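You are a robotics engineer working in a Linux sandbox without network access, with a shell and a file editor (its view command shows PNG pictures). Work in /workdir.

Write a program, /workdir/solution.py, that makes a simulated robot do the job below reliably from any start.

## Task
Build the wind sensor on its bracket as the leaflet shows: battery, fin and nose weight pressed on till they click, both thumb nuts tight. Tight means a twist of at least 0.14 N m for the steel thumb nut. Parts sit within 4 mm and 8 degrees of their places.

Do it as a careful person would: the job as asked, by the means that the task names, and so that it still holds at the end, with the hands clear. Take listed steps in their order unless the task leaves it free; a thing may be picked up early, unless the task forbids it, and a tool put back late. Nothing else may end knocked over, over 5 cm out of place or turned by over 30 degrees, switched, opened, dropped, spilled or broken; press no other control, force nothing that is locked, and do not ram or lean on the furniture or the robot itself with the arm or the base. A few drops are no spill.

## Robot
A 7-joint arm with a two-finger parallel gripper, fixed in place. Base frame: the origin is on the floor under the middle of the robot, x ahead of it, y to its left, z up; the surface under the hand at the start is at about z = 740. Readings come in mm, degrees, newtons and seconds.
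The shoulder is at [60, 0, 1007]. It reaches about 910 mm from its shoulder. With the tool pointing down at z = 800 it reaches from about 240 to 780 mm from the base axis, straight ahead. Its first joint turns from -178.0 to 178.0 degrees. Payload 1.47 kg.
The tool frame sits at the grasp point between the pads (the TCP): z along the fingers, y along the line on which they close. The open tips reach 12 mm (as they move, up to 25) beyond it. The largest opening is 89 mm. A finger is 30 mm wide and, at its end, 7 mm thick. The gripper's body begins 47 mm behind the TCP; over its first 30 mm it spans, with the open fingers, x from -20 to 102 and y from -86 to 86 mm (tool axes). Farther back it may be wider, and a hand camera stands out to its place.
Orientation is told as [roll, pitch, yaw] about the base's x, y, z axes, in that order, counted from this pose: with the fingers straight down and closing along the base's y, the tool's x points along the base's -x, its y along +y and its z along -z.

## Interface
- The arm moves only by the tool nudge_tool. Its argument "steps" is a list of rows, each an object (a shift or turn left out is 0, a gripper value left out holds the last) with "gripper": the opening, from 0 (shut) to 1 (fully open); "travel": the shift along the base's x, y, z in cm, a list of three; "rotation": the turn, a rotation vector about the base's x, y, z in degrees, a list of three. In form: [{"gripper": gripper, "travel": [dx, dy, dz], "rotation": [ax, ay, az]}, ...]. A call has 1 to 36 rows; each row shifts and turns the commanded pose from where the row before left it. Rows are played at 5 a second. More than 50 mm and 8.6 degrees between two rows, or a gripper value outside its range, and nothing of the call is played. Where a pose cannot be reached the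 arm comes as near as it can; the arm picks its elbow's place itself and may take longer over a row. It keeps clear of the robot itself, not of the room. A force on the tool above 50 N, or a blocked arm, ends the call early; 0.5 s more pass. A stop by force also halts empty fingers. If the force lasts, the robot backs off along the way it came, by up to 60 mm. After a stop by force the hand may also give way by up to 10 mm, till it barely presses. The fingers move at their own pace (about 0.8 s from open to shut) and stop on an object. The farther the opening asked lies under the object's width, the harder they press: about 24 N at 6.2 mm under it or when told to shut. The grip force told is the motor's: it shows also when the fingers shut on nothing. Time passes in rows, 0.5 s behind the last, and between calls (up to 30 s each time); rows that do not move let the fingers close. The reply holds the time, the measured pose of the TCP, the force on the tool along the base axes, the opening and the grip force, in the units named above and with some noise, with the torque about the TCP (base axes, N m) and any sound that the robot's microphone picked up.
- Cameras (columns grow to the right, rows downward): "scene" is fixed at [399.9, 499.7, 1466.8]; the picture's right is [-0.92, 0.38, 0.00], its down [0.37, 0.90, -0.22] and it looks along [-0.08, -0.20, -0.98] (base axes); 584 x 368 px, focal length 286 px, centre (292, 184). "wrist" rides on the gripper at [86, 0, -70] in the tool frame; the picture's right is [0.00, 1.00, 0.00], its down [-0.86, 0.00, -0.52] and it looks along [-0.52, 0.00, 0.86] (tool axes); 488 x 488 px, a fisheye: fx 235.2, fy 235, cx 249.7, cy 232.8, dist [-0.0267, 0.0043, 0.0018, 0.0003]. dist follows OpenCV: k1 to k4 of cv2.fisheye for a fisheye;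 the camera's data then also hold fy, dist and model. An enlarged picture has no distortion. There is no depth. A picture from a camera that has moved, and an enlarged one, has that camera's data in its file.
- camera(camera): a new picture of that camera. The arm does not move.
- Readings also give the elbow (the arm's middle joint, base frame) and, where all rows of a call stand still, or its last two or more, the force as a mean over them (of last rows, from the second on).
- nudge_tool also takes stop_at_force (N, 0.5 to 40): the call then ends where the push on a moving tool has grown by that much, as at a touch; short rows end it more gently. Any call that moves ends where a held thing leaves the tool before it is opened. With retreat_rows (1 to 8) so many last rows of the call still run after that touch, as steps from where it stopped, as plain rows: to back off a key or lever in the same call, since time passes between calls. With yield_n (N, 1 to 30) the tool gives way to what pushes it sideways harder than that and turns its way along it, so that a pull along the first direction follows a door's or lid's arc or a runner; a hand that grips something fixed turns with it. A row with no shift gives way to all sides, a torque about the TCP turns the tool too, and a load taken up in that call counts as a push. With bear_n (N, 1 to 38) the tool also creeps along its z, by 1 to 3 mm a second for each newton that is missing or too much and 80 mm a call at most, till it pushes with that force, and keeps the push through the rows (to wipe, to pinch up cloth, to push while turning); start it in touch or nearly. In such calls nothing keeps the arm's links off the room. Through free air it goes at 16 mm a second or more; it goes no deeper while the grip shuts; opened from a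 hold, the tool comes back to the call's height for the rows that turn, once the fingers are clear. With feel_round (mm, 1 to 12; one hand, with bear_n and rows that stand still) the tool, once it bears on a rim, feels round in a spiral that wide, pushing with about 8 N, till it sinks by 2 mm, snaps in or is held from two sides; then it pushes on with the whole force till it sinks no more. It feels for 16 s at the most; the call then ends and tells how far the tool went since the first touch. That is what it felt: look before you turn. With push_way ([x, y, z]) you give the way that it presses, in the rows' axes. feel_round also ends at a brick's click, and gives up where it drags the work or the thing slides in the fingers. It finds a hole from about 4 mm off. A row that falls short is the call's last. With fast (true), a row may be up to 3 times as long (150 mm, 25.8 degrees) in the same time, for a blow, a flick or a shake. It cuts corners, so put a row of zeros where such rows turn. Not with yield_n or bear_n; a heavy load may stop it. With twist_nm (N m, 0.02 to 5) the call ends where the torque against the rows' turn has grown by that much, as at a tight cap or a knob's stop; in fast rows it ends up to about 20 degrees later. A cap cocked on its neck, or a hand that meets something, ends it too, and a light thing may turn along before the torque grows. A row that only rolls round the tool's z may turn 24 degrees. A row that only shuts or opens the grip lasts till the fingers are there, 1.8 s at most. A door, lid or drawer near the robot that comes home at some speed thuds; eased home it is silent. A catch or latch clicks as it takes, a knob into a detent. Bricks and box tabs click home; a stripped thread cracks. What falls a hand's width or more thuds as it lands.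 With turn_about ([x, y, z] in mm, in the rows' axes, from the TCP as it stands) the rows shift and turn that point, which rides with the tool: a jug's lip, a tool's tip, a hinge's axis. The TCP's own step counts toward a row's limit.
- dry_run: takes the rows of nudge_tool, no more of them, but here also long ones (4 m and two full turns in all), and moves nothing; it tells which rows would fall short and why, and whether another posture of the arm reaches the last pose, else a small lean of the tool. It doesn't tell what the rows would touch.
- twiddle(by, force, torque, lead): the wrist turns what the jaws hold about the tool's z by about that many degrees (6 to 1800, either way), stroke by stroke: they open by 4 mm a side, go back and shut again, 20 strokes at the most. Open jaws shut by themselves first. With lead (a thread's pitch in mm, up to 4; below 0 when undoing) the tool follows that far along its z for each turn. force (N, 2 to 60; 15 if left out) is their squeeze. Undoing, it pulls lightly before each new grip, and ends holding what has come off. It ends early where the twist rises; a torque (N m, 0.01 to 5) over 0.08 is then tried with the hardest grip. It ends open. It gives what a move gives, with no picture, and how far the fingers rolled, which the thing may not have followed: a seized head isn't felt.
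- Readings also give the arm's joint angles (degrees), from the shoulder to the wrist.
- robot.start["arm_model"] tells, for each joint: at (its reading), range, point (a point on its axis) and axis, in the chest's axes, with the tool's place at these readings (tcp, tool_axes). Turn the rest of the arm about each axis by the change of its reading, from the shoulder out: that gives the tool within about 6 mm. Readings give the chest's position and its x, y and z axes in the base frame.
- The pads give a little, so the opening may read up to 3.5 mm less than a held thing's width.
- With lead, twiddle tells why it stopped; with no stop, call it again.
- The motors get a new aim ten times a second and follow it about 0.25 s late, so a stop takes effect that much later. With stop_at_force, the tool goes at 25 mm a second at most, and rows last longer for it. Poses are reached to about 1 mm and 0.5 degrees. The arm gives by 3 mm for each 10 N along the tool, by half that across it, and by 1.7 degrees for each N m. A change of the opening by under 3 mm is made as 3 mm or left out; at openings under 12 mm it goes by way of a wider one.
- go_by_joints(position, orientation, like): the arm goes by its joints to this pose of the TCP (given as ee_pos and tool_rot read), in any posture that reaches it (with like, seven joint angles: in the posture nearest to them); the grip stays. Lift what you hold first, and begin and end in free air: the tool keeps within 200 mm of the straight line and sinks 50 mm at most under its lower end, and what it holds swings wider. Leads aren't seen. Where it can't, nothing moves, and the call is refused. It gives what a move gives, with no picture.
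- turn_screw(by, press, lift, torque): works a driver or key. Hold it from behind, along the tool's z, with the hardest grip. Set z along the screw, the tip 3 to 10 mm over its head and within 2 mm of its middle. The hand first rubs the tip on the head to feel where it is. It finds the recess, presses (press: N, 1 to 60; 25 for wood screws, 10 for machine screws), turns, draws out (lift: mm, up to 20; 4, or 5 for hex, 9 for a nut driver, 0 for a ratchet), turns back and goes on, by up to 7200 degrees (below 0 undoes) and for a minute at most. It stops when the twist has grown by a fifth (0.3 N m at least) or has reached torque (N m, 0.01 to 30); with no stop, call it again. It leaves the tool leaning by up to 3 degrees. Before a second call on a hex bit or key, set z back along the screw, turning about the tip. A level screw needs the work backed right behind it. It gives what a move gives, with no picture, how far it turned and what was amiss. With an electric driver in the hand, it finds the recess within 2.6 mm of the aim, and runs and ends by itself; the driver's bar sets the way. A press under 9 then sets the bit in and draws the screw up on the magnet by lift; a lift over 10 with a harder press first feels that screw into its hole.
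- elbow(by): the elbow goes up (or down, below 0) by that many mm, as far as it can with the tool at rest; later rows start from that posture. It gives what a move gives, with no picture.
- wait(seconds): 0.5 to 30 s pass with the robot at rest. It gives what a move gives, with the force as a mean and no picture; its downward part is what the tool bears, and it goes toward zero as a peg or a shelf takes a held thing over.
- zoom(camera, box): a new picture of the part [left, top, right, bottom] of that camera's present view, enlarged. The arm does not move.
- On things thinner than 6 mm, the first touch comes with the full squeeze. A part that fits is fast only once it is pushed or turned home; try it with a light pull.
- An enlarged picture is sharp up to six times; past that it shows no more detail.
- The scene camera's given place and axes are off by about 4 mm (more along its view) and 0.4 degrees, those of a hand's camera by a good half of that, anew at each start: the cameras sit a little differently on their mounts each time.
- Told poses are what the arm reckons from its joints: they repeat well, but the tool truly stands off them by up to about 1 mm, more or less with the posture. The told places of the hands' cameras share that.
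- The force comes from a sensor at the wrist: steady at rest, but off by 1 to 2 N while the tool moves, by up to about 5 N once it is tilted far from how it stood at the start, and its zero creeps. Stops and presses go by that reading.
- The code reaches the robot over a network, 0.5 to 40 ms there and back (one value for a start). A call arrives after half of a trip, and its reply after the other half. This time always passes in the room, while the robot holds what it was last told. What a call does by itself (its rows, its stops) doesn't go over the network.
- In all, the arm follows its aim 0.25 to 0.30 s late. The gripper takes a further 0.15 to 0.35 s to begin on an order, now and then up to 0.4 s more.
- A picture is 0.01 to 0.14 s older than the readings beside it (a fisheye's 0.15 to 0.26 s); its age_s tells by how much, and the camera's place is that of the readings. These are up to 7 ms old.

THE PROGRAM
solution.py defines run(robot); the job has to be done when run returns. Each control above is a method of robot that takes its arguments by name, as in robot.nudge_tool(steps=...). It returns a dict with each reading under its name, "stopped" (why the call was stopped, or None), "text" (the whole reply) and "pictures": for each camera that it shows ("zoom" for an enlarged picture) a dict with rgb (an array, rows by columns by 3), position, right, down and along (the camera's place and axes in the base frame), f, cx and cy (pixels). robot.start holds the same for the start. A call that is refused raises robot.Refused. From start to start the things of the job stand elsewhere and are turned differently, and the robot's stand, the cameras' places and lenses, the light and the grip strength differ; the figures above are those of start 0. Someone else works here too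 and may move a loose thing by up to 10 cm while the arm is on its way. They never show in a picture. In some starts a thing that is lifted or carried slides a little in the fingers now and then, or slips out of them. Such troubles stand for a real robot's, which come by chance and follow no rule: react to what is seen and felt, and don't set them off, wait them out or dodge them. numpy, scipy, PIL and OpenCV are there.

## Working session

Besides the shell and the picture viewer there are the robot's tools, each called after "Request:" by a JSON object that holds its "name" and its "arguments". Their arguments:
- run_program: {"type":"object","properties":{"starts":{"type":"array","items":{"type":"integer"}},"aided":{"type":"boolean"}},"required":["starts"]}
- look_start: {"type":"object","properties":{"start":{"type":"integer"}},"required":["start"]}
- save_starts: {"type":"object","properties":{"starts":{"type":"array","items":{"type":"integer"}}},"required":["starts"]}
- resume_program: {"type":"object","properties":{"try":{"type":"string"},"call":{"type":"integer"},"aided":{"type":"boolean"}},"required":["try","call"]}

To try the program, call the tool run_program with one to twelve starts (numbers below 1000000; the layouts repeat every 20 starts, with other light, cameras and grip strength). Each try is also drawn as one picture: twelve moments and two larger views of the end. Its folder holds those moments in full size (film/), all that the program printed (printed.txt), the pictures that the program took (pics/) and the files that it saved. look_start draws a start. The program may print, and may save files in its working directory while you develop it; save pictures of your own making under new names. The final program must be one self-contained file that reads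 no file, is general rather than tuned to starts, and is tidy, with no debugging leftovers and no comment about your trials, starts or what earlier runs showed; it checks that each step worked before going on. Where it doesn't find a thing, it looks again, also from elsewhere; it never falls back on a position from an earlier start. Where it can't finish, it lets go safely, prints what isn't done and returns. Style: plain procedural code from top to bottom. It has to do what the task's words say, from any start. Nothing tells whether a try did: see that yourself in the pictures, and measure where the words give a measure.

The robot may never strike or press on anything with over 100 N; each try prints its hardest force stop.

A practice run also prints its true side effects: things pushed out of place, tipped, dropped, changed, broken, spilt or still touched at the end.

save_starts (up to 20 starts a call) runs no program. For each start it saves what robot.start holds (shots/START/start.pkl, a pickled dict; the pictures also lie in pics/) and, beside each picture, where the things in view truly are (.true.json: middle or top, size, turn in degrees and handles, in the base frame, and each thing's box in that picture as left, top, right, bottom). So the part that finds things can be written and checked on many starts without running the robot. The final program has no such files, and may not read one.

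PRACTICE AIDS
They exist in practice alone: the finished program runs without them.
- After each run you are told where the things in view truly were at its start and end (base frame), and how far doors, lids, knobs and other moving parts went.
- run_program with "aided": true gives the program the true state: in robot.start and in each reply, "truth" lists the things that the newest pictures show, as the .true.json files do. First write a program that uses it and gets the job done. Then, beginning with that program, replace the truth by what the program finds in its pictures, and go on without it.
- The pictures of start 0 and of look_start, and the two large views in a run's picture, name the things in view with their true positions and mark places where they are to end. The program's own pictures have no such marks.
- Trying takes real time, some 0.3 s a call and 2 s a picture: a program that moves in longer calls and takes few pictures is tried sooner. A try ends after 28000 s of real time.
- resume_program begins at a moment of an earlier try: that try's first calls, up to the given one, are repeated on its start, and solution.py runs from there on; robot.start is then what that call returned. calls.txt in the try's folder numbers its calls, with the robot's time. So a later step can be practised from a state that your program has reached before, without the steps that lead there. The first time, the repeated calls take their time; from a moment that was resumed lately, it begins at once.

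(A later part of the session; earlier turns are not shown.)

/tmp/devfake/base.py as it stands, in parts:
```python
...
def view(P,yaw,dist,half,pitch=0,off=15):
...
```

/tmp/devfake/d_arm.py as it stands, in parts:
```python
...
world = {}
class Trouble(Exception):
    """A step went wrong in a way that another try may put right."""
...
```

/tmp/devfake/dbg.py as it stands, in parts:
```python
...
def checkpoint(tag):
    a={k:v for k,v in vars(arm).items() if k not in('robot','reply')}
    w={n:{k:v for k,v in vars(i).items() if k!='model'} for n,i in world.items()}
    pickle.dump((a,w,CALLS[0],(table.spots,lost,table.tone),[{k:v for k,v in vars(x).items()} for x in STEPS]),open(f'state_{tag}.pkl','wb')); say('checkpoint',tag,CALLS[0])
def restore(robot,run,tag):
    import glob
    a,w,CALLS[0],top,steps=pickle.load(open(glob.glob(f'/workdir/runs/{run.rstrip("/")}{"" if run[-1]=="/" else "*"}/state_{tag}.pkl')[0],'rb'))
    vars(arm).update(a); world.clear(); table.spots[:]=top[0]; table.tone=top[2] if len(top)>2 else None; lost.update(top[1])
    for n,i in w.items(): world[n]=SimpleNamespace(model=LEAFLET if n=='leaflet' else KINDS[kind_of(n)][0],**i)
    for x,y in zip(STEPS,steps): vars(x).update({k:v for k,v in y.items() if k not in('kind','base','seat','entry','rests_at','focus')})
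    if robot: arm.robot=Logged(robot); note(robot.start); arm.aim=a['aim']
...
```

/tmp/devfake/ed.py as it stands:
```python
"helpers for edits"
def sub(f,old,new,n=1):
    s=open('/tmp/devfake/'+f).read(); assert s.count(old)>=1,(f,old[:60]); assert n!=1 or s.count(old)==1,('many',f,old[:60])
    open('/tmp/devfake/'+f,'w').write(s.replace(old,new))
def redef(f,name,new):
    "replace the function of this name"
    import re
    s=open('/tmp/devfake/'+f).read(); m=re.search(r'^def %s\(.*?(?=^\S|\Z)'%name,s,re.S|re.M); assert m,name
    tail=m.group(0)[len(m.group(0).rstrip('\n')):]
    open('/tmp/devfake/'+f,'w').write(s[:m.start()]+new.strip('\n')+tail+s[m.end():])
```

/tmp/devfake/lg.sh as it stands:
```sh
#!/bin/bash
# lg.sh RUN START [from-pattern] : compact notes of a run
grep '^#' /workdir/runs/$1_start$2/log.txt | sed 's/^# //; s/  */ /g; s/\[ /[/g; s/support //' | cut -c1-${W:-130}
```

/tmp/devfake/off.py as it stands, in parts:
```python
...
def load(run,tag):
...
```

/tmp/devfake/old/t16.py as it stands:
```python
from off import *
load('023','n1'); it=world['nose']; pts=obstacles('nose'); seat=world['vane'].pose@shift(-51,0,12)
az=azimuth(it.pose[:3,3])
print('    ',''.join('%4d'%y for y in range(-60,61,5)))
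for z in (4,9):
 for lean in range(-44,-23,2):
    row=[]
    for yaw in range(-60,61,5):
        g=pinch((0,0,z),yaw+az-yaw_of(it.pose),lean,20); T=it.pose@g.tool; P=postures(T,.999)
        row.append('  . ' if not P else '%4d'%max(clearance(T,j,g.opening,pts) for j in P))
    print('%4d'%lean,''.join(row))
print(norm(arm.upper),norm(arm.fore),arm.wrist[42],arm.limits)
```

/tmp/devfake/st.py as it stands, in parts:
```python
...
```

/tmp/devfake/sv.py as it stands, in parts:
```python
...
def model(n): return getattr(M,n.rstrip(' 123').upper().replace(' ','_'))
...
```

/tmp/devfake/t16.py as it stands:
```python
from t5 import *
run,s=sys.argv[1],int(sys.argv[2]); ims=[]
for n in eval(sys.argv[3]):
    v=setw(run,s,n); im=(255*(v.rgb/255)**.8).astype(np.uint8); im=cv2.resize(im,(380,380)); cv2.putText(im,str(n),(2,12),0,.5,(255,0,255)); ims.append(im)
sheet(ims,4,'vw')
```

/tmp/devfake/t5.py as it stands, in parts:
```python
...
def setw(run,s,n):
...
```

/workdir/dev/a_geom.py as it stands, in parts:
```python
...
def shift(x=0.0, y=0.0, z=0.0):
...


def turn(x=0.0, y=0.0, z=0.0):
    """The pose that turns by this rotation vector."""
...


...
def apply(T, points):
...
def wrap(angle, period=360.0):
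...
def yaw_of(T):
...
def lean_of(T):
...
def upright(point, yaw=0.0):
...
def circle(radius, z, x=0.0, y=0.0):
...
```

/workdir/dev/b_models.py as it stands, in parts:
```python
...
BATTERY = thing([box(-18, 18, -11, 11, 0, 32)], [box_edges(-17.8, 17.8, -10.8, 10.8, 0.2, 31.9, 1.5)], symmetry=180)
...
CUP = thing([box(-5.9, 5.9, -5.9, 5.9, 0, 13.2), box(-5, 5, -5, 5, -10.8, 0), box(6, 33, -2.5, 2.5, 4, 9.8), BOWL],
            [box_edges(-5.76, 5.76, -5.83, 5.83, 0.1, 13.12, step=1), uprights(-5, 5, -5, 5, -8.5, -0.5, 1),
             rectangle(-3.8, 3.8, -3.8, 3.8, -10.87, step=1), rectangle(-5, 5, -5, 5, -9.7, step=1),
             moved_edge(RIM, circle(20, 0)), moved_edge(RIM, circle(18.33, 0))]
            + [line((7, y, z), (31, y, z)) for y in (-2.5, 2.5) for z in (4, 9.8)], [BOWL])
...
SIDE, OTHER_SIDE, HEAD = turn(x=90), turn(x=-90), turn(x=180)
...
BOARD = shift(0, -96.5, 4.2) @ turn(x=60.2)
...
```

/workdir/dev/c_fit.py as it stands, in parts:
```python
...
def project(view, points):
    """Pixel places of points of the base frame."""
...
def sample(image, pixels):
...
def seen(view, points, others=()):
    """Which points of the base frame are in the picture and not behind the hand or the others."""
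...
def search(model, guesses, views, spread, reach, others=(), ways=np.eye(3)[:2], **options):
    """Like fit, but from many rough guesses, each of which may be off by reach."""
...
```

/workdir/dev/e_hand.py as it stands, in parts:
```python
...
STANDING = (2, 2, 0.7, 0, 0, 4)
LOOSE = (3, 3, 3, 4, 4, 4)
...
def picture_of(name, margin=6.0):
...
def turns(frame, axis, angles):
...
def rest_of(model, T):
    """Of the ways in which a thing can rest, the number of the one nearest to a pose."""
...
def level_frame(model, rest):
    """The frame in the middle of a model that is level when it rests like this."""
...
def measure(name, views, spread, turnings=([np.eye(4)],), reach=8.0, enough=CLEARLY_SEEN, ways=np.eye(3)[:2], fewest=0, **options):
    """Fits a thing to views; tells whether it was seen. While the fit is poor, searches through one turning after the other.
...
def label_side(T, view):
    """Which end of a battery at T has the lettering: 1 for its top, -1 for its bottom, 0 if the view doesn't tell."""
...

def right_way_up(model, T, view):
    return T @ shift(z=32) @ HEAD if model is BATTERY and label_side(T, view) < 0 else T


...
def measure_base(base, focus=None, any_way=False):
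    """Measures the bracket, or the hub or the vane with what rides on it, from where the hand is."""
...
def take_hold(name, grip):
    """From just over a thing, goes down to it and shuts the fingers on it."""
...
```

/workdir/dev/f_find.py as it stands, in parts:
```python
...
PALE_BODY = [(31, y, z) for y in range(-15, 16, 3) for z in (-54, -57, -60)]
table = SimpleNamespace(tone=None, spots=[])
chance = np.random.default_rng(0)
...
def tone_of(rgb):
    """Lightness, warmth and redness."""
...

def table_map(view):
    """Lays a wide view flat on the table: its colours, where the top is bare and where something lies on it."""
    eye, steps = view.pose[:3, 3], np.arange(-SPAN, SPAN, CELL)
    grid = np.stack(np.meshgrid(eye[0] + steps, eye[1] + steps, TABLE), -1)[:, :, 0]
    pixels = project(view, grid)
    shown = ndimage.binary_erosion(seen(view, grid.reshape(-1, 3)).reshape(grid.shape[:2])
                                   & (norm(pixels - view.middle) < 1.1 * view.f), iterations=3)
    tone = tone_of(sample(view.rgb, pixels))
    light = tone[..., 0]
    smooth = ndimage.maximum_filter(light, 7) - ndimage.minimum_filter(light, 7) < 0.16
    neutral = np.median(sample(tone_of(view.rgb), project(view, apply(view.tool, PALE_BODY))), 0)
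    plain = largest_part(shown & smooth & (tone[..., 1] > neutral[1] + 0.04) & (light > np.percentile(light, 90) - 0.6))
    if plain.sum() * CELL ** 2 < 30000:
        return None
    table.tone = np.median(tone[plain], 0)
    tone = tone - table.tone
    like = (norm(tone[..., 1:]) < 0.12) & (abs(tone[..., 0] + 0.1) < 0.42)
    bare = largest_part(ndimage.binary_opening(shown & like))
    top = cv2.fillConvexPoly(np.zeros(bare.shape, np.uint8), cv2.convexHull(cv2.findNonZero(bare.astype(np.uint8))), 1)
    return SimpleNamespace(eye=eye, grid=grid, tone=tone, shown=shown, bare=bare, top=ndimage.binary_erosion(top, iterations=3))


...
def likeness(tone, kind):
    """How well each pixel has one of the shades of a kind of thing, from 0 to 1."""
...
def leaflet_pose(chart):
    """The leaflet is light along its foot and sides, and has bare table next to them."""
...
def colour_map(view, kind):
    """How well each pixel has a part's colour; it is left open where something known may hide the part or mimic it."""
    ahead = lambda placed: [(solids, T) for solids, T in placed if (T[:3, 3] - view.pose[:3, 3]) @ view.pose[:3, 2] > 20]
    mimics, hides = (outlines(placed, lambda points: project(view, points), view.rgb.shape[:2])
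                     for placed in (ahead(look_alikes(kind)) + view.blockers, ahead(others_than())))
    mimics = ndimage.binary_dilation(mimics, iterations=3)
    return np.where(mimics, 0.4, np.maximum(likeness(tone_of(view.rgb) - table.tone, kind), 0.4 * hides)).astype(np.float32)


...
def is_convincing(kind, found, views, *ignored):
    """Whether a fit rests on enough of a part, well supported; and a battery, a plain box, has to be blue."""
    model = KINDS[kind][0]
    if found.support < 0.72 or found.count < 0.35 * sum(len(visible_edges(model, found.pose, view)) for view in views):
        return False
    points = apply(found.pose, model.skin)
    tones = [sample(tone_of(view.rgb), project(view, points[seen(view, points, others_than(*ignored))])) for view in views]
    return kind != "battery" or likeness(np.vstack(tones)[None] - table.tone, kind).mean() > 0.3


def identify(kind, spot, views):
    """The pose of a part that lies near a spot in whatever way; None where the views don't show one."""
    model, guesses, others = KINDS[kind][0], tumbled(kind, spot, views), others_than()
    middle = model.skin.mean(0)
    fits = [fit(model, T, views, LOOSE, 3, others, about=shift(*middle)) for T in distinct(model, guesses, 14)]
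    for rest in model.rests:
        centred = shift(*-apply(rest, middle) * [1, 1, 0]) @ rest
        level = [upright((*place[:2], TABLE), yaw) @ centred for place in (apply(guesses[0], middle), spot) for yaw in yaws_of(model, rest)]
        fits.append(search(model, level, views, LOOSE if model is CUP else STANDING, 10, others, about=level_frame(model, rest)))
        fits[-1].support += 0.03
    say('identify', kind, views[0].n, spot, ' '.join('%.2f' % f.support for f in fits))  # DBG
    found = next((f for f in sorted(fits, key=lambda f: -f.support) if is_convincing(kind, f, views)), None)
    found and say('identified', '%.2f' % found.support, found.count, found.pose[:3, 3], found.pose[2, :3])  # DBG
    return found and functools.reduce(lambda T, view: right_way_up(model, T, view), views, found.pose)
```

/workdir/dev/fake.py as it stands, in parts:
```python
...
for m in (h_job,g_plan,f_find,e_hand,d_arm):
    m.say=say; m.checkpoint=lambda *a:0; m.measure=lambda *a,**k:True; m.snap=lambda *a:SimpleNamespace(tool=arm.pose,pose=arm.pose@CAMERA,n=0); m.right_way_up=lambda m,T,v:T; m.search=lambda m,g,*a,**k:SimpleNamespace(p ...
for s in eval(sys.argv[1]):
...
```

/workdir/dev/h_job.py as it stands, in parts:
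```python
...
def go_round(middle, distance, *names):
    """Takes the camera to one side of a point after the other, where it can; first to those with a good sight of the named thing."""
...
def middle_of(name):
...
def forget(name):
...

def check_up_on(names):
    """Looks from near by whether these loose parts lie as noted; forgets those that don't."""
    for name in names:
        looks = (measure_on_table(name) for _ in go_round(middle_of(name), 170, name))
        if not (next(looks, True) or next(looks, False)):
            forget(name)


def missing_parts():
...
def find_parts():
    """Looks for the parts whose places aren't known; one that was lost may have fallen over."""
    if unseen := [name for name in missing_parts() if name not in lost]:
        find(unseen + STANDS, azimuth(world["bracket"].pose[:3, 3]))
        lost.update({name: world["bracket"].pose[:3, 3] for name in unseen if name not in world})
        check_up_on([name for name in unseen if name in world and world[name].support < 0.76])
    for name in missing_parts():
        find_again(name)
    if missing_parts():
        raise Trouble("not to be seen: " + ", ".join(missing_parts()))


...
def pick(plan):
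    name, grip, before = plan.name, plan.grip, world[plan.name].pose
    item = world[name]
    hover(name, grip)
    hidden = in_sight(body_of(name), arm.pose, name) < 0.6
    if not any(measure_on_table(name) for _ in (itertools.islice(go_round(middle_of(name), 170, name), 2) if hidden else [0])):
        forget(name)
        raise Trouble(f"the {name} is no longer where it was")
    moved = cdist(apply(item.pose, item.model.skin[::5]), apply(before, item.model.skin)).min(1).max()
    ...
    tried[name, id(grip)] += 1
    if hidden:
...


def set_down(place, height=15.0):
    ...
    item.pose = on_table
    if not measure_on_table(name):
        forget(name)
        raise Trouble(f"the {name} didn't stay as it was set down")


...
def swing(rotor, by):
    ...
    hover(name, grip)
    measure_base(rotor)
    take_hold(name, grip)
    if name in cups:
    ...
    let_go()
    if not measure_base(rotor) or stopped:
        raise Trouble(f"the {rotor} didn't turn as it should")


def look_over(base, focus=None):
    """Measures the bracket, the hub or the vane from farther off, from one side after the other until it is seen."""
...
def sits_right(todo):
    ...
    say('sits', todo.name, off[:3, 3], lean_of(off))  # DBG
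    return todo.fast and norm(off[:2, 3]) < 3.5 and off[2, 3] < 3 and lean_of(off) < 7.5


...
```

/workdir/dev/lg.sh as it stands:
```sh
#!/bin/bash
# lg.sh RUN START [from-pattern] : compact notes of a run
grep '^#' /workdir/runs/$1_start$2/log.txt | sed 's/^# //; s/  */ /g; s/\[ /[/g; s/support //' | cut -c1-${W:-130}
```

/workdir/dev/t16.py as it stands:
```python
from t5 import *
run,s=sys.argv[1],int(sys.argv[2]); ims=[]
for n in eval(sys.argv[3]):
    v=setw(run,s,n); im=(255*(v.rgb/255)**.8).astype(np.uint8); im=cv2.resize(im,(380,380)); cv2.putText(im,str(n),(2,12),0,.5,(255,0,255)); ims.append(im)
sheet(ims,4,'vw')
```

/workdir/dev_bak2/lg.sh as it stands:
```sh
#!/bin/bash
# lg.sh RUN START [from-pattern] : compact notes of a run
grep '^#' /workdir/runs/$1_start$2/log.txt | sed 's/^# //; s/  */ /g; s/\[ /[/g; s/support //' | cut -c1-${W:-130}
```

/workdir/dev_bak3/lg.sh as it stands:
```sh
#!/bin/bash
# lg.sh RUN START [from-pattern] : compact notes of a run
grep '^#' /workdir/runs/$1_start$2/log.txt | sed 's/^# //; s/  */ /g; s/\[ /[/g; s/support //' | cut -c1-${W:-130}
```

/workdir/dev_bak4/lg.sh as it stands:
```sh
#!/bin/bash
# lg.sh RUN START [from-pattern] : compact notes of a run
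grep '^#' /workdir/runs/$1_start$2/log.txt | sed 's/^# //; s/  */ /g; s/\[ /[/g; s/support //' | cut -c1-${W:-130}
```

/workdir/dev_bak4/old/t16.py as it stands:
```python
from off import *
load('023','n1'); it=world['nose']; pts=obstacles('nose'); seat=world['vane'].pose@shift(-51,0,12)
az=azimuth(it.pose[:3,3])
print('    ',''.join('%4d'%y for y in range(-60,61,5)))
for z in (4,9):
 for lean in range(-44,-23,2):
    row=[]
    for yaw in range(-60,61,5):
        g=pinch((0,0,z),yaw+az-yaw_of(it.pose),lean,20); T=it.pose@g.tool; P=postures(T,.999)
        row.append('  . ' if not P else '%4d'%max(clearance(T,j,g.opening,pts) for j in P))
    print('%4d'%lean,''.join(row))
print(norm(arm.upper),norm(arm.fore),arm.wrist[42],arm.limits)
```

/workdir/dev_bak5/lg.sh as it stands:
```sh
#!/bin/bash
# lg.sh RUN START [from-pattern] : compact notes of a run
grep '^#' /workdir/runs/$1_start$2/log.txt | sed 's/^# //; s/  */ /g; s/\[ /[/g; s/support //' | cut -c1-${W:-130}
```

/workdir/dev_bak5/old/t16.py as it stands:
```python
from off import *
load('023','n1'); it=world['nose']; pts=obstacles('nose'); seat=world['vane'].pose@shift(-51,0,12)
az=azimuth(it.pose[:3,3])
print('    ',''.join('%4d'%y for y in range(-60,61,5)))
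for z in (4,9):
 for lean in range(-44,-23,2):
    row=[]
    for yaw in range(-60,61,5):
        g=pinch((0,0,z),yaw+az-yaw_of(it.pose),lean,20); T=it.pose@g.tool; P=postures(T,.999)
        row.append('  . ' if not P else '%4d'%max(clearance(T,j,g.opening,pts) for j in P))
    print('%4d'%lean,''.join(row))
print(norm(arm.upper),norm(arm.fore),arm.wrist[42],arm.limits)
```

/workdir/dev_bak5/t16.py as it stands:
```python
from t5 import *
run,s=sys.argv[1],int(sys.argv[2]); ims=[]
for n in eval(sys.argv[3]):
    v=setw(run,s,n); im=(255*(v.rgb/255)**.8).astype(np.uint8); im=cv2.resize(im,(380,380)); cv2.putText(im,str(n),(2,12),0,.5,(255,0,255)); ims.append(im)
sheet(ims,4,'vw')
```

```bash
cd /workdir/dev; ./lg.sh 044 140 | sed -n '1,/checkpoint 0/p' | cut -c1-110 | awk '{k=$1" "$2; c[k]++} END{for(x in c) print x,c[x]}' | tr '\n' ';'; echo;  ./lg.sh 044 140 | sed -n '1,/checkpoint 0/p' | grep -v 'pick_out' | cut -c1-150; ./lg.sh 044 140 | grep 'pick_out \(nut\|battery\|nose\|bearing\|hub\|vane\)' | cut -c1-80 | head -30;  ./lg.sh 044 103 | grep -B12 -A6 'too awk' | cut -c1-120
```

```text
pick_out vane 36;pick_out nut 3;checkpoint 0 1;pick_out bearing 3;pick_out nose 1;leaflet 0.1666692676768362 1;pick_out hub 3;pick_out battery 1;pick_out cup 28;pick_out fin 2;pick_out bracket 1;identified 0.76 1;identify vane 4;mount [-1.95 1;
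leaflet 0.1666692676768362
mount [-1.95 3.36 -3.3 0.04 -0. 0.2 ] [530.24 346.93 740. ] -45.27895367535854 12
identify vane 116 [642.5 600.5 752. ] 0.15 0.20 0.17 0.17 0.26 0.14 0.17 0.18 0.18 0.11 0.13 0.18 0.18 0.15 0.21 0.23 0.24
identify vane 119 [753.69 477.91 752. ] 0.12 0.15 0.21 0.13 0.15 0.15 0.12 0.14 0.17 0.17 0.15 0.14 0.17 0.17 0.21 0.23 0.22
identify vane 123 [612.28 821.93 752. ] 0.02 0.03 0.05 0.05 0.06 0.04 0.02 0.04 0.03 0.03 0.04 0.02 0.03 0.05 0.12 0.13 0.16
identify vane 126 [634.57 302.23 752. ] 0.33 0.30 0.37 0.20 0.23 0.31 0.33 0.29 0.27 0.22 0.29 0.30 0.24 0.27 0.76 0.38 0.42
identified 0.76 1377 [646.27 308.49 739.41] [0. 0. 1.]
checkpoint 0 223
pick_out vane 23 1 0.38 0.17 461 11 [543.17 230.13 739.92] [0. 0. 1.]
pick_out vane 24 1 0.35 0.26 442 27 [754.68 448.8 740.05] [0. 0. 1.]
pick_out vane 25 1 0.36 0.16 380 21 [253.35 207.83 740.02] [0. 0. 1.]
pick_out hub 26 1 0.44 0.20 501 18 [540.06 217.86 739.97] [0. 0. 1.]
pick_out hub 27 1 0.42 0.19 486 5 [252.95 222.78 740.08] [0. 0. 1.]
pick_out hub 28 1 0.39 0.80 493 18 [454.61 278.51 740.73] [0. 0. 1.]
pick_out battery 34 1 0.42 0.88 137 18 [539.13 229.73 740.09] [0. 0. 1.]
pick_out nose 35 1 0.86 0.77 78 1 [855.68 191.6 739.85] [0. 0. 1.]
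pick_out nut 36 1 0.57 0.37 139 1 [222.75 517.14 739.98] [0. 0. 1.]
pick_out nut 37 1 0.62 0.90 138 1 [339.74 368.02 740.2 ] [0. 0. 1.]
pick_out nut 38 1 0.60 0.92 138 1 [286.91 285.88 740.17] [0. 0. 1.]
pick_out bearing 39 1 0.55 0.96 188 1 [510.46 454.96 740.08] [0. 0. 1.]
pick_out bearing 40 1 0.56 0.34 188 1 [250.76 207.73 739.93] [0. 0. 1.]
pick_out bearing 41 1 0.51 0.93 189 1 [225.9 515.94 740.07] [0. 0. 1.]
pick_out vane 43 1 0.35 0.22 448 14 [699.69 494.52 740. ] [0. 0. 1.]
pick_out vane 44 1 0.33 0.17 443 15 [607.64 825.69 740.12] [0. 0. 1.]
pick_out vane 45 1 0.32 0.14 451 9 [658.94 744.52 740.1 ] [0. 0. 1.]
pick_out vane 47 1 0.33 0.22 447 32 [758.42 501.28 739.95] [0. 0. 1.]
pick_out vane 48 1 0.26 0.21 446 37 [789.38 469.23 740.07] [0. 0. 1.]
pick_out vane 53 1 0.35 0.23 460 17 [739.1 497.77 739.94] [0. 0. 1.]
pick_out vane 54 1 0.37 0.15 467 29 [134.49 306.57 740.03] [0. 0. 1.]
pick_out vane 55 1 0.33 0.18 373 35 [666.76 568.86 739.97] [0. 0. 1.]
pick_out vane 64 1 0.28 0.25 460 19 [771.7 439.56 739.95] [0. 0. 1.]
pick_out vane 65 1 0.26 0.19 429 50 [1128.29 17.52 739.88] [0. 0. 1.]
pick_out vane 70 1 0.36 0.04 447 3 [579.7 925.27 739.9 ] [0. 0. 1.]
pick_out vane 71 1 0.38 0.18 433 74 [672.41 646.11 740. ] [0. 0. 1.]
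pick_out vane 72 1 0.38 0.22 420 22 [637. 567.69 740.09] [0. 0. 1.]
pick_out vane 81 1 0.31 0.19 424 19 [205.91 946.99 739.95] [0. 0. 1.]
pick_out vane 86 1 0.43 0.26 452 21 [1019.34 449.87 739.99] [0. 0. 1.]
pick_out vane 87 1 0.36 0.17 449 14 [744.96 660.6 739.88] [0. 0. 1.]
measure cup 3 81 [0.8 -0.13 -0.82 -0.57 2.88 -0.27] 0.99 220
sits cup 3 [0.8 -0.13 -0.82] 2.938903397862963
checkpoint 5 271
plan cup 1 2.396728468571268 0.0 -30 [0. 0. 0.]
swing hub -30 cup 3 3.803197716961422
measure hub 82 [0.05 -0.18 -0.06 0.06 0.19 0.19] 0.96 494
measure hub 83 [-0.9 0.13 0.16 0.08 -0.13 1.97] 0.97 484
measure cup 1 84 [-0.57 -1.21 -1.23 0.14 -0.27 -0.67] 0.98 377
measure cup 1 85 [-0.7 0.32 -0.47 -0.77 0.29 0.17] 0.98 361
measure cup 1 86 [-0.31 -1.04 0.26 -9.8 1.07 -2.94] 0.95 359
measure hub 87 [0.24 0.25 -0.88 -0.19 -0.04 0. ] 0.95 22
measure cup 1 88 [0.3 -0.12 -0.05 -0.11 -0. -0.18] 0.93 358
TROUBLE the cup 1 sits too awkwardly in the hand
measure cup 1 89 [0.07 -0.04 -0.01 0.01 0. -0.03] 0.92 358
measure cup 1 90 [-0.43 0.09 0.13 -0.16 0.07 0.16] 0.98 357
measure cup 1 91 [0.23 0.67 -0.21 0.15 0.03 -1.05] 0.99 364
measure cup 2 92 [-0.25 -2.75 -0.42 0.95 -0.44 0.51] 0.99 323
plan cup 1 3.619327061580348 1.0 0 [0. 0. 0.]
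measure cup 1 93 [0.29 -0.18 -0.05 -0.12 0.03 -0.01] 0.97 376
```

```bash
cd /workdir/dev; for s in 110 103 109; do grep -B1 ' twiddle {' ../runs/044_start$s/log.txt | grep -v '^#\|^--\|zoom' | sed 's/{.steps.*} t/t/; s/{.by.*lead.: 1} t/t/' | cut -c1-215; echo; done; python3 t16.py 044 140 '[0,2,15,42]'
```

```text
542 twiddle t 846.3 real 1337 [586.1, 360.6, 870.1] [-0.5, 0.2, 44.7] [0.4, -0.1, 0.9] [0.02, 0.05, 0.0] 41.6 0.0 [47.9, 39.6, -18.7, 78.8, 12.6, 63.7, 162.8] {'mean force': [0.4, -0.11, 0.95], 'fingers rolled': 990
543 twiddle t 909.5 real 1412 [586.7, 360.3, 868.0] [0.4, 0.3, 44.4] [0.3, -0.3, 1.0] [0.04, 0.03, 0.0] 41.6 0.0 [47.6, 40.0, -18.9, 78.5, 13.8, 64.1, 162.3] {'mean force': [0.23, -0.21, 1.03], 'fingers rolled': 900
544 twiddle t 945.1 real 1454 [586.3, 360.7, 867.6] [0.2, -1.1, -168.8] [0.2, -0.2, 1.1] [0.02, 0.01, 0.01] 41.6 0.0 [29.1, 39.5, 7.4, 77.5, -4.9, 64.5, 25.8] {'mean force': [0.13, -0.15, 1.03], 'fingers rolled': 25
571 twiddle t 993.1 real 1520 [755.1, 190.5, 907.8] [-3.7, 5.4, 144.7] [0.4, -0.1, 0.9] [0.01, 0.05, 0.01] 41.6 0.0 [18.6, 53.8, -6.0, 48.1, 3.3, 72.0, 49.6] {'mean force': [1.11, 0.18, 0.76], 'fingers rolled': 170.
580 nudge_tool t 1005.0 real 1531 [754.5, 190.8, 908.4] [0.0, 5.9, -165.2] [0.3, 0.3, 1.1] [-0.02, 0.06, 0.02] 27.9 28.1 [14.5, 54.2, 2.0, 46.9, -1.8, 73.1, 1.2] {'mean force': [0.44, 0.13, 0.89]} 
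581 twiddle t 1070.7 real 1597 [753.9, 190.3, 907.9] [-2.7, -5.6, 34.6] [0.4, 0.1, 0.6] [-0.03, 0.05, 0.01] 42.4 0.1 [24.7, 54.6, -20.5, 48.4, 16.9, 72.9, 154.8] {'mean force': [0.22, 0.12, 0.61], 'fingers rolled': 
582 twiddle t 1134.0 real 1652 [751.9, 191.1, 912.4] [-5.2, 3.7, 141.0] [0.7, 0.4, 1.1] [-0.08, 0.11, 0.01] 0.0 21.2 [17.0, 52.3, -3.4, 49.8, 2.9, 71.6, 53.2] {'mean force': [0.68, 0.53, 1.31], 'fingers rolled': 667
603 nudge_tool t 1158.8 real 1679 [754.3, 190.6, 902.8] [0.0, 5.5, -165.0] [-0.5, 0.2, 0.7] [0.02, 0.09, 0.02] 27.5 27.9 [15.4, 54.7, -0.1, 46.7, 0.0, 73.0, 0.3] {} 
604 twiddle t 1176.0 real 1698 [754.7, 190.0, 903.3] [-4.6, 4.0, 144.7] [0.5, 0.5, 0.7] [-0.09, 0.06, 0.0] 41.6 0.0 [18.3, 54.0, -6.4, 48.3, 5.4, 71.8, 48.5] {'mean force': [1.09, 0.79, 0.74], 'fingers rolled': 170.
613 nudge_tool t 1187.7 real 1707 [754.1, 190.4, 901.8] [-0.3, 5.4, -165.0] [0.3, 0.2, 1.1] [-0.08, 0.04, 0.01] 27.9 28.0 [14.8, 54.9, 1.2, 46.5, -0.8, 73.1, 0.5] {'mean force': [0.23, 0.31, 0.97]} 
614 twiddle t 1202.0 real 1718 [755.3, 190.9, 901.4] [-0.1, 5.4, -167.9] [0.3, 0.3, 0.6] [-0.05, 0.04, 0.01] 42.0 0.0 [15.1, 55.5, 0.7, 45.6, -0.8, 73.6, 3.6] {'mean force': [0.32, 0.51, 0.6], 'fingers rolled': 40.0

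460 twiddle t 707.6 real 1172 [550.7, 396.8, 869.7] [-0.1, 0.4, 54.9] [-0.3, 0.1, 0.8] [-0.02, -0.04, -0.02] 41.1 0.0 [50.6, 38.0, -16.0, 80.9, 10.7, 63.0, 158.0] {'mean force': [-0.13, 0.2, 0.68], 'fingers rolled':
461 twiddle t 771.1 real 1229 [550.4, 396.0, 865.6] [0.7, 0.8, 54.7] [-0.3, 0.2, 0.9] [-0.03, -0.04, -0.02] 41.6 0.1 [50.5, 38.6, -16.3, 80.5, 11.7, 63.5, 157.6] {'mean force': [-0.21, 0.07, 0.74], 'fingers rolled':
462 twiddle t 806.6 real 1266 [551.1, 396.5, 865.7] [-0.1, -0.6, -166.3] [-0.2, 0.3, 1.0] [-0.04, -0.03, -0.03] 41.6 0.2 [32.5, 37.6, 8.7, 81.1, -5.6, 62.2, 28.3] {'mean force': [-0.24, 0.38, 0.82], 'fingers rolled'
488 twiddle t 899.9 real 1382 [720.3, 227.7, 902.3] [-1.8, -1.1, 39.1] [-0.3, 0.0, 0.8] [0.03, -0.04, -0.02] 42.4 0.0 [28.7, 53.8, -20.1, 49.5, 15.3, 77.1, 154.4] {'mean force': [-0.68, -0.78, 0.61], 'fingers rolled
489 twiddle t 963.2 real 1454 [720.8, 227.4, 900.0] [-1.7, -1.0, 38.1] [-0.6, 0.0, 0.8] [0.02, -0.09, -0.02] 41.6 0.0 [28.5, 54.3, -20.1, 49.0, 15.3, 77.3, 155.3] {'mean force': [-0.95, -0.56, 0.76], 'fingers rolled
490 twiddle t 997.6 real 1498 [719.4, 226.1, 899.4] [2.2, 0.5, -109.6] [-0.4, -0.3, 0.9] [0.06, -0.07, -0.02] 41.6 0.1 [12.8, 51.8, 13.2, 52.5, -11.9, 74.7, -46.5] {'mean force': [-0.29, -0.2, 1.04], 'fingers rolled

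393 twiddle t 611.1 real 1107 [551.7, 254.8, 868.5] [-0.2, 0.0, 44.5] [0.1, -0.2, -0.4] [0.03, 0.01, 0.0] 41.1 0.1 [39.0, 22.3, -12.9, 105.2, 5.8, 53.1, 159.1] {'mean force': [0.08, -0.27, -0.44], 'fingers rolled': 
394 twiddle t 673.9 real 1165 [551.6, 254.1, 866.7] [-0.6, -0.3, 44.1] [0.4, -0.4, -0.5] [0.06, 0.05, -0.01] 41.1 0.0 [39.3, 22.1, -13.2, 105.9, 5.7, 52.2, 159.5] {'mean force': [-0.32, -0.45, -0.32], 'fingers rolle
395 twiddle t 709.3 real 1196 [550.9, 254.7, 866.2] [0.3, 0.6, -167.2] [0.6, -0.7, -0.4] [0.1, 0.09, -0.02] 41.7 0.0 [19.3, 21.8, 9.2, 106.1, -4.9, 52.0, 18.0] {'mean force': [0.71, -0.73, -0.4], 'fingers rolled': 2
420 twiddle t 742.0 real 1234 [718.5, 84.0, 908.7] [-1.7, -8.3, 25.1] [0.5, -0.4, -0.5] [0.07, 0.08, -0.01] 41.7 0.1 [27.5, 37.9, -28.7, 80.0, 21.6, 58.7, 150.3] {'mean force': [0.53, -0.5, -0.36], 'fingers rolled':
429 nudge_tool t 755.7 real 1246 [721.8, 85.1, 907.1] [0.0, 0.1, -165.3] [0.4, -0.9, 0.2] [0.05, 0.05, 0.0] 28.1 28.0 [7.0, 43.8, 0.5, 63.5, -0.4, 72.6, -7.2] {'mean force': [0.36, -0.69, -0.08]} 
430 twiddle t 819.7 real 1312 [722.0, 84.6, 903.8] [0.9, 0.2, 15.0] [0.3, -0.5, -0.4] [0.08, 0.05, -0.02] 42.0 0.1 [21.7, 47.0, -25.9, 62.4, 20.2, 74.9, 162.8] {'mean force': [0.33, -0.62, -0.3], 'fingers rolled': 1
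431 twiddle t 881.3 real 1383 [721.0, 85.5, 900.1] [0.5, -0.8, 15.3] [0.7, -0.6, -0.5] [0.08, 0.09, 0.0] 41.7 0.1 [22.4, 45.7, -25.5, 65.4, 19.6, 72.2, 162.6] {'mean force': [0.9, -0.6, -0.59], 'fingers rolled': 900
432 twiddle t 901.7 real 1408 [721.6, 84.6, 900.2] [-0.5, 0.2, -168.4] [0.4, -0.4, -0.7] [0.06, 0.05, -0.01] 41.7 0.1 [4.2, 44.0, 4.8, 64.5, -2.9, 71.5, -3.0] {'mean force': [0.42, -0.15, -0.72], 'fingers rolled': 1
```

View /workdir/pics/vw.png

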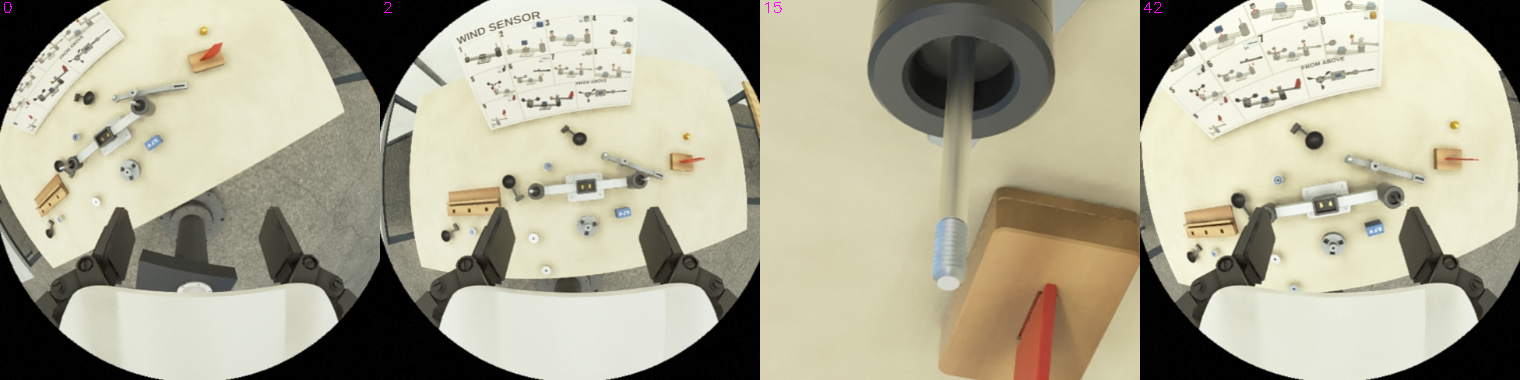

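```bash
cd /workdir/dev; cat > t28.py <<'E'
from t5 import *
import re
for run,s in [('044',s) for s in (140,107,106,118,128,121,136,103,110)]+[('040',32)]:
    v=setw(run,s,2); c=table_map(v); tone=tone_of(v.rgb)
    body=np.median(sample(tone,project(v,apply(v.tool,PALE_BODY))),0)
    out=[]
    for nm,dz in (('vane arm',-2),('rotor hub',0),('leaflet',0),('steel thumb nut',8),('sensor battery',16)):
        t=[t for t in v.rec['truth'] if t['name']==nm]
        if not t: continue
        t=t[0]; P=np.array(t['centre'])+[0,0,dz]
        pts={'vane arm':apply(upright(P,t['yaw']),[(x,0,0) for x in range(-15,50,5)]),'rotor hub':P+circle(20,0)[:,:3],'steel thumb nut':P+circle(8,0)[:,:3],'sensor battery':P+circle(8,0)[:,:3]}.get(nm)
        if pts is None: pts=apply(upright((*P[:2],740),t['yaw'])@BOARD,[(x,20,0) for x in range(-180,180,20)])
        out.append((nm[:6],np.median(sample(tone,project(v,pts)),0)[:2]-table.tone[:2]))
    print(s,table.tone[:2],'body',(body-table.tone)[:2],*[f'{a} {b}' for a,b in out],'leaf %.2f'%leaflet_pose(c)[0])
E
python3 t28.py; python3 - <<'E'
import pickle,numpy as np
r=pickle.load(open('/workdir/runs/044_start140/view042.pkl','rb')); T=r['world']['leaflet']; print(T[:3,3],np.degrees(np.arctan2(T[1,0],T[0,0])),[t for t in r['truth'] if t['name']=='leaflet'])
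E
```

```text
140 [5.39 0.17] body [ 0.05 -0.13] vane a [-0.21 -0.11] rotor  [-0.24 -0.11] leafle [ 0.06 -0.09] steel  [ 0.01 -0.14] sensor [-0.23 -0.44] leaf 0.17
107 [4.97 0.22] body [ 0.06 -0.19] vane a [-0.17 -0.22] rotor  [-1.6  -0.19] steel  [-0.12 -0.18] sensor [-0.55 -0.82] leaf 0.55
106 [5.06 0.17] body [ 0.02 -0.18] vane a [-0.19 -0.18] rotor  [-0.61 -0.26] steel  [-0.12 -0.17] sensor [-0.4  -0.74] leaf 0.60
118 [4.78 0.16] body [ 0.06 -0.21] vane a [-0.14 -0.25] rotor  [-0.39 -0.3 ] leafle [ 0.11 -0.14] steel  [ 0.39 -0.22] sensor [-0.2  -0.62] leaf 0.54
128 [5.23 0.18] body [ 0.06 -0.18] vane a [-0.19 -0.26] rotor  [-0.19 -0.26] steel  [ 0.25 -0.2 ] sensor [-0.41 -0.79] leaf 0.60
121 [4.85 0.41] body [-0.   -0.21] vane a [-0.16 -0.25] rotor  [-0.24 -0.24] leafle [ 0.05 -0.14] steel  [-2.13 -0.08] sensor [-0.39 -0.69] leaf 0.42
136 [4.81 0.43] body [ 0.17 -0.21] vane a [-0.16 -0.21] rotor  [-0.4  -0.27] leafle [ 0.04 -0.14] steel  [ 0.14 -0.21] sensor [-0.47 -0.7 ] leaf 0.57
103 [4.95 0.42] body [ 0.15 -0.2 ] vane a [-0.08 -0.28] rotor  [-0.28 -0.28] steel  [ 0.4  -0.25] sensor [-1.25 -0.13] leaf 0.62
110 [5.17 0.38] body [ 0.17 -0.21] vane a [-0.07 -0.24] rotor  [-0.28 -0.2 ] steel  [ 0.3  -0.27] sensor [-0.33 -0.69] leaf 0.45
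32 [4.87 0.03] body [-0.   -0.18] vane a [-0.22 -0.24] rotor  [-0.41 -0.27] steel  [-0.07 -0.17] sensor [-0.53 -0.82] leaf 0.61
[887.98804064 685.33409131 740.        ] -52.96062267805775 [{'name': 'leaflet', 'centre': [709.0, 602.0, 873.0], 'size': [420.0, 193.0, 265.0], 'yaw': -40.0, 'tilt': 0, 'foot_top_z': [740.0, 1005.0]}]
```

```bash
cd /workdir/dev; cat > p1.py <<'E'
from ed import *
sub('f_find.py','table = SimpleNamespace(tone=None, spots=[])','table = SimpleNamespace(tone=None, gain=None, spots=[])')
sub('f_find.py','''def table_map(view):''','''def shade_of(rgb):
    """The tone against the table's, made up for how much the camera washes colours out."""
    return (tone_of(rgb) - table.tone) * [1, table.gain, table.gain]


def table_map(view):''')
sub('f_find.py','''    tone = tone_of(sample(view.rgb, pixels))
    light''','''    rgb = sample(view.rgb, pixels)
    tone = tone_of(rgb)
    light''')
sub('f_find.py','''    tone = tone - table.tone
''','''    table.gain = np.clip(0.2 / (table.tone[1] - neutral[1]), 1, 2)
    tone = shade_of(rgb)
''')
sub('f_find.py','likeness(tone_of(view.rgb) - table.tone, kind)','likeness(shade_of(view.rgb), kind)')
sub('f_find.py','''    tones = [sample(tone_of(view.rgb), project''','''    tones = [sample(shade_of(view.rgb), project''')
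sub('f_find.py','likeness(np.vstack(tones)[None] - table.tone, kind)','likeness(np.vstack(tones)[None], kind)')
sub('dbg.py','(table.spots,lost,table.tone)','(table.spots,lost,table.tone,table.gain)')
sub('dbg.py','table.tone=top[2] if len(top)>2 else None;','table.tone=top[2]; table.gain=top[3] if len(top)>3 else 1;')
sub('st.py','table.tone=top[2] if len(top)>2 else None;','table.tone=top[2]; table.gain=top[3] if len(top)>3 else 1;')
E
python3 p1.py; cat > t29.py <<'E'
from t5 import *
import re
for d in sorted(glob.glob('/workdir/runs/04[04]_start*')+glob.glob('/workdir/runs/038_start*')):
    run,s=re.search(r'(\d+)_start(\d+)',d).groups(); s=int(s)
    try: v=setw(run,s,2)
    except: continue
    if v.fisheye is None: print(s,'zoom'); continue
    c=table_map(v)
    if c is None: print(s,None); continue
    sc,T=leaflet_pose(c)
    t=None
    for n in range(2,40):
        t=t or [t for t in pickle.load(open(f'{d}/view{n:03d}.pkl','rb'))['truth'] or [] if t['name']=='leaflet']
    print(s,'g%.1f'%table.gain,'%.2f'%sc,t and (np.round(T[:2,3]-t[0]['centre'][:2]),round(wrap(yaw_of(T)-t[0]['yaw']))),end='; ')
E
python3 t29.py
```

```text
12 g1.0 0.59 (array([4., 1.]), 1); 13 zoom
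15 g1.1 0.58 (array([4., 4.]), 1); 16 g1.0 0.56 (array([4., 4.]), 0); 17 g1.0 0.55 (array([1., 2.]), 0); 18 g1.0 0.53 (array([3., 1.]), 0); 19 g1.0 0.51 (array([ 4., -2.]), 0); 5 g1.1 0.66 (array([1., 1.]), 0); 6 g1.0 0.61 (array([2., 4.]), 0); 7 g1.0 0.56 (array([3., 4.]), 0); 9 g1.1 0.57 (array([ 2., -0.]), 1); 20 g1.1 0.62 (array([ 1., -1.]), 0); 21 g1.0 0.43 (array([ 3., -1.]), 1); 22 g1.1 0.54 (array([2., 4.]), 0); 27 g1.0 0.55 (array([-3.,  3.]), 0); 28 g1.0 0.59 (array([-0., -1.]), 1); 29 g1.0 0.55 (array([1., 4.]), 0); 31 g1.0 0.54 (array([-2.,  2.]), 0); 32 g1.1 0.64 (array([ 1., -0.]), 0); 35 g1.0 0.55 (array([5., 7.]), 0); 36 g1.1 0.56 (array([-1., -0.]), 0); 37 g1.1 0.53 (array([ 2., -1.]), -1); 38 g1.1 0.54 (array([1., 0.]), 0); 103 g1.0 0.62 (array([1., 1.]), 1); 106 g1.1 0.61 (array([2., 2.]), 0); 107 g1.0 0.55 (array([0., 5.]), 1); 109 g1.1 0.56 (array([0., 1.]), 1); 110 g1.0 0.45 (array([-1., -1.]), 0); 115 g1.1 0.59 (array([0., 3.]), 0); 117 g1.0 0.54 (array([ 2., -1.]), -1); 118 g1.0 0.54 (array([5., 1.]), 1); 121 g1.0 0.42 (array([ 2., -1.]), 0); 128 g1.1 0.60 (array([-1.,  3.]), 0); 136 g1.0 0.57 (array([3., 6.]), 0); 140 g1.5 0.25 (array([9., 8.]), -1); 
```

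```bash
cd /workdir/dev; cat ../runs/0{37,38,40,44}*/log.txt | grep '^# sits' | sed 's/\[/ /; s/\]/ /; s/\(cup\|nut\|bearing\) [123]/\1/' | python3 -c "
import sys,collections,numpy as np
d=collections.defaultdict(list)
for l in sys.stdin:
    w=l.split(); d[w[2]].append([float(x) for x in w[3:7]])
for k,v in d.items():
    v=np.array(v); print(k,len(v),'xy',np.percentile(np.hypot(v[:,0],v[:,1]),[50,95,100]).round(2),'z',np.percentile(v[:,2],[0,5,50,95,100]).round(2),'lean',np.percentile(v[:,3],[50,95,100]).round(1))
"; grep -h 'twiddle {' ../runs/044*/log.txt | grep -o "'stopped': .*" | cut -c1-200 | sort | uniq -c
```

```text
battery 47 xy [0.66 1.81 1.99] z [-10.48  -4.83   0.33   1.32   1.53] lean [ 0.7 14.4 14.6]
bearing 88 xy [0.39 1.7  3.62] z [-6.6  -2.41  0.29  2.49  8.8 ] lean [ 0.3 10.9 18.7]
hub 37 xy [0.48 0.76 0.92] z [0.17 0.21 0.45 0.7  0.73] lean [0.1 0.3 0.4]
cup 169 xy [0.53 1.21 9.42] z [-2.37 -1.87 -0.54  0.3   1.4 ] lean [3.4 5.6 7.3]
vane 34 xy [0.74 1.13 1.63] z [-0.9  -0.71 -0.1   0.15  0.31] lean [2.6 2.9 3.6]
nut 75 xy [0.41 0.67 0.81] z [-0.39 -0.25  0.27  1.07  5.16] lean [0.4 0.6 0.6]
nose 34 xy [0.1  0.32 0.35] z [-0.42 -0.37  0.03  0.31  0.45] lean [0.2 0.7 1.4]
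fin 26 xy [1.   1.4  8.65] z [-2.43 -2.03 -0.4   1.32  2.86] lean [0.5 1.4 3.9]
      1 'stopped': 'the grip shut on nothing'} 
     22 'stopped': 'the twist at the wrist rose to the torque asked for'} 
```

```bash
cd /workdir/dev; cat ../runs/044*/log.txt | grep '^# sits cup' | awk '{printf "%.1f ", $NF}'; echo; python3 - <<'E'
import pickle,glob,numpy as np
for d in sorted(glob.glob('/workdir/runs/044*')):
    fs=sorted(glob.glob(d+'/view*.pkl')); seen={}
    for f in fs[-12:]:
        for t in pickle.load(open(f,'rb'))['truth'] or []:
            if t['name'] in('wind cup','vane arm','tail fin','rotor hub'): seen[t['name'],round(t['centre'][0]/40),round(t['centre'][1]/40)]=t['tilt']
    print(d[-3:],[(k[0][:4],v) for k,v in sorted(seen.items())])
E
```

```text
2.9 2.9 3.4 2.5 4.5 4.0 4.6 2.4 3.4 3.5 1.5 3.2 3.9 4.4 3.9 3.5 3.4 2.9 2.5 5.1 4.1 3.6 3.4 1.9 4.5 5.8 4.5 3.6 2.8 3.4 4.0 6.7 4.6 3.5 2.6 1.7 3.9 3.2 2.7 3.6 3.6 0.6 3.4 5.2 2.2 3.5 3.8 3.1 2.6 6.6 3.6 3.3 3.4 3.0 5.4 5.7 2.4 3.6 3.6 2.0 3.7 6.0 3.1 
103 [('roto', 0), ('tail', 0), ('vane', 0), ('wind', 4), ('wind', 5), ('wind', 3)]
106 [('roto', 0), ('tail', 8), ('tail', 90), ('vane', 2), ('wind', 3), ('wind', 4), ('wind', 4)]
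107 [('roto', 0), ('tail', 0), ('vane', 0), ('wind', 3), ('wind', 4), ('wind', 4)]
109 [('roto', 0), ('tail', 0), ('vane', 0), ('wind', 4), ('wind', 3), ('wind', 3)]
110 [('roto', 0), ('tail', 0), ('vane', 0), ('wind', 4), ('wind', 4), ('wind', 4)]
115 [('roto', 0), ('tail', 0), ('vane', 0), ('wind', 3), ('wind', 4), ('wind', 4)]
117 [('roto', 0), ('tail', 0), ('tail', 0), ('vane', 0), ('vane', 0), ('wind', 3), ('wind', 4), ('wind', 4)]
118 [('roto', 0), ('tail', 0), ('vane', 0), ('wind', 3), ('wind', 3), ('wind', 5)]
121 [('roto', 0), ('tail', 0), ('vane', 0), ('wind', 4), ('wind', 4), ('wind', 4), ('wind', 3)]
128 [('roto', 0), ('tail', 0), ('vane', 0), ('wind', 3), ('wind', 4), ('wind', 3)]
136 [('roto', 0), ('tail', 0), ('vane', 0), ('wind', 90), ('wind', 90), ('wind', 90)]
140 [('roto', 0), ('tail', 0), ('vane', 0), ('wind', 3), ('wind', 4), ('wind', 4)]
```

```bash
cd /workdir/dev; cat > p1.py <<'E'
from ed import *
redef('e_hand.py','measure_on_table','''
def measure_on_table(name, views):
    """Measures a loose part, which may have been turned a little, or turned end for end; tells whether it was seen."""
    item = world[name]
    level = level_frame(item.model, item.model.rests[rest_of(item.model, item.pose)])
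    spread = STANDING if lean_of(item.pose @ level) < 0.01 and item.model is not CUP else LOOSE
    turnings = [turns(level, "z", range(-12, 13, 3)), [turn(z=180)], turns(level, "z", range(0, 360, 6))]
    was_seen = measure(name, views, spread, turnings, about=level)
    item.pose = right_way_up(item.model, item.pose, views)
    return was_seen
''')
redef('e_hand.py','right_way_up','''
def right_way_up(model, T, views):
    return T @ shift(z=32) @ HEAD if model is BATTERY and sum(label_side(T, view) for view in views) < 0 else T
''')
sub('f_find.py','functools.reduce(lambda T, view: right_way_up(model, T, view), views, found.pose)','right_way_up(model, found.pose, views)')
redef('h_job.py','check_up_on','''
def check_up_on(names):
    """Looks from two sides whether these loose parts lie as noted; forgets those that don't."""
    for name in names:
        views = [picture_of(name, 20) for _ in itertools.islice(go_round(middle_of(name), 170, name), 2)]
        if views and not measure_on_table(name, views):
            forget(name)
''')
sub('h_job.py','''        check_up_on([name for name in unseen if name in world and world[name].support < 0.76])''',
'''        check_up_on([name for name in unseen if name in world and (name == "fin" or world[name].support < 0.76)])''')
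sub('h_job.py','''    if not any(measure_on_table(name) for _ in (itertools.islice(go_round(middle_of(name), 170, name), 2) if hidden else [0])):
        forget(name)
        raise''','''    if hidden or not measure_on_table(name, [picture_of(name)]):
        hidden = True
        check_up_on([name])
    if name not in world:
        raise''')
sub('h_job.py','''    if not measure_on_table(name):
        forget(name)
        raise Trouble(f"the {name} didn't stay''','''    if not measure_on_table(name, [picture_of(name)]):
        forget(name)
        raise Trouble(f"the {name} didn't stay''')
sub('h_job.py','''    measure_base(rotor)
    take_hold(name, grip)''','''    if not measure_base(rotor):
        look_over(rotor)
        raise Trouble(f"the {rotor} didn't stand as it seemed to")
    take_hold(name, grip)''')
sub('h_job.py','''    if not measure_base(rotor) or stopped:
        raise Trouble(f"the {rotor} didn't turn as it should")''','''    if not measure_base(rotor):
        look_over(rotor)
    if stopped:
        raise Trouble(f"the {rotor} didn't turn as it should")''')
sub('h_job.py','lean_of(off) < 7.5','lean_of(off) < 9')
sub('fake.py','m.right_way_up=lambda m,T,v:T;','m.right_way_up=lambda m,T,v:T; m.is_convincing=lambda *a:True;')
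E
python3 p1.py; grep -h -A1 '^# swing' ../runs/0{37,38,40,44}*/log.txt >/dev/null; for d in ../runs/0{37,38,40,44}*; do grep '^#' $d/log.txt | grep -A1 '^# swing' | grep measure | awk '{print $3, $(NF-1), $NF}'; done | sort | awk '{a[$1]=a[$1] " " $2 "/" $3} END{for(k in a) print k, substr(a[k],1,260)}'
```

```text
vane  0.19/278 0.23/141 0.27/146 0.27/159 0.34/140 0.76/389 0.77/245 0.79/226 0.80/344 0.81/383 0.82/233 0.82/296 0.83/223 0.83/308 0.83/372 0.83/374 0.85/239 0.86/222 0.86/293 0.88/302 0.89/234 0.89/299
hub  0.78/488 0.81/478 0.81/550 0.83/455 0.83/520 0.84/505 0.84/641 0.85/481 0.85/633 0.86/499 0.87/506 0.87/510 0.87/515 0.87/606 0.88/448 0.88/467 0.88/473 0.88/490 0.88/526 0.88/596 0.89/467 0.89/473 0.89/475 0.89/476 0.89/487 0.90/464 0.90/471 0.90/556 0.91/44
```

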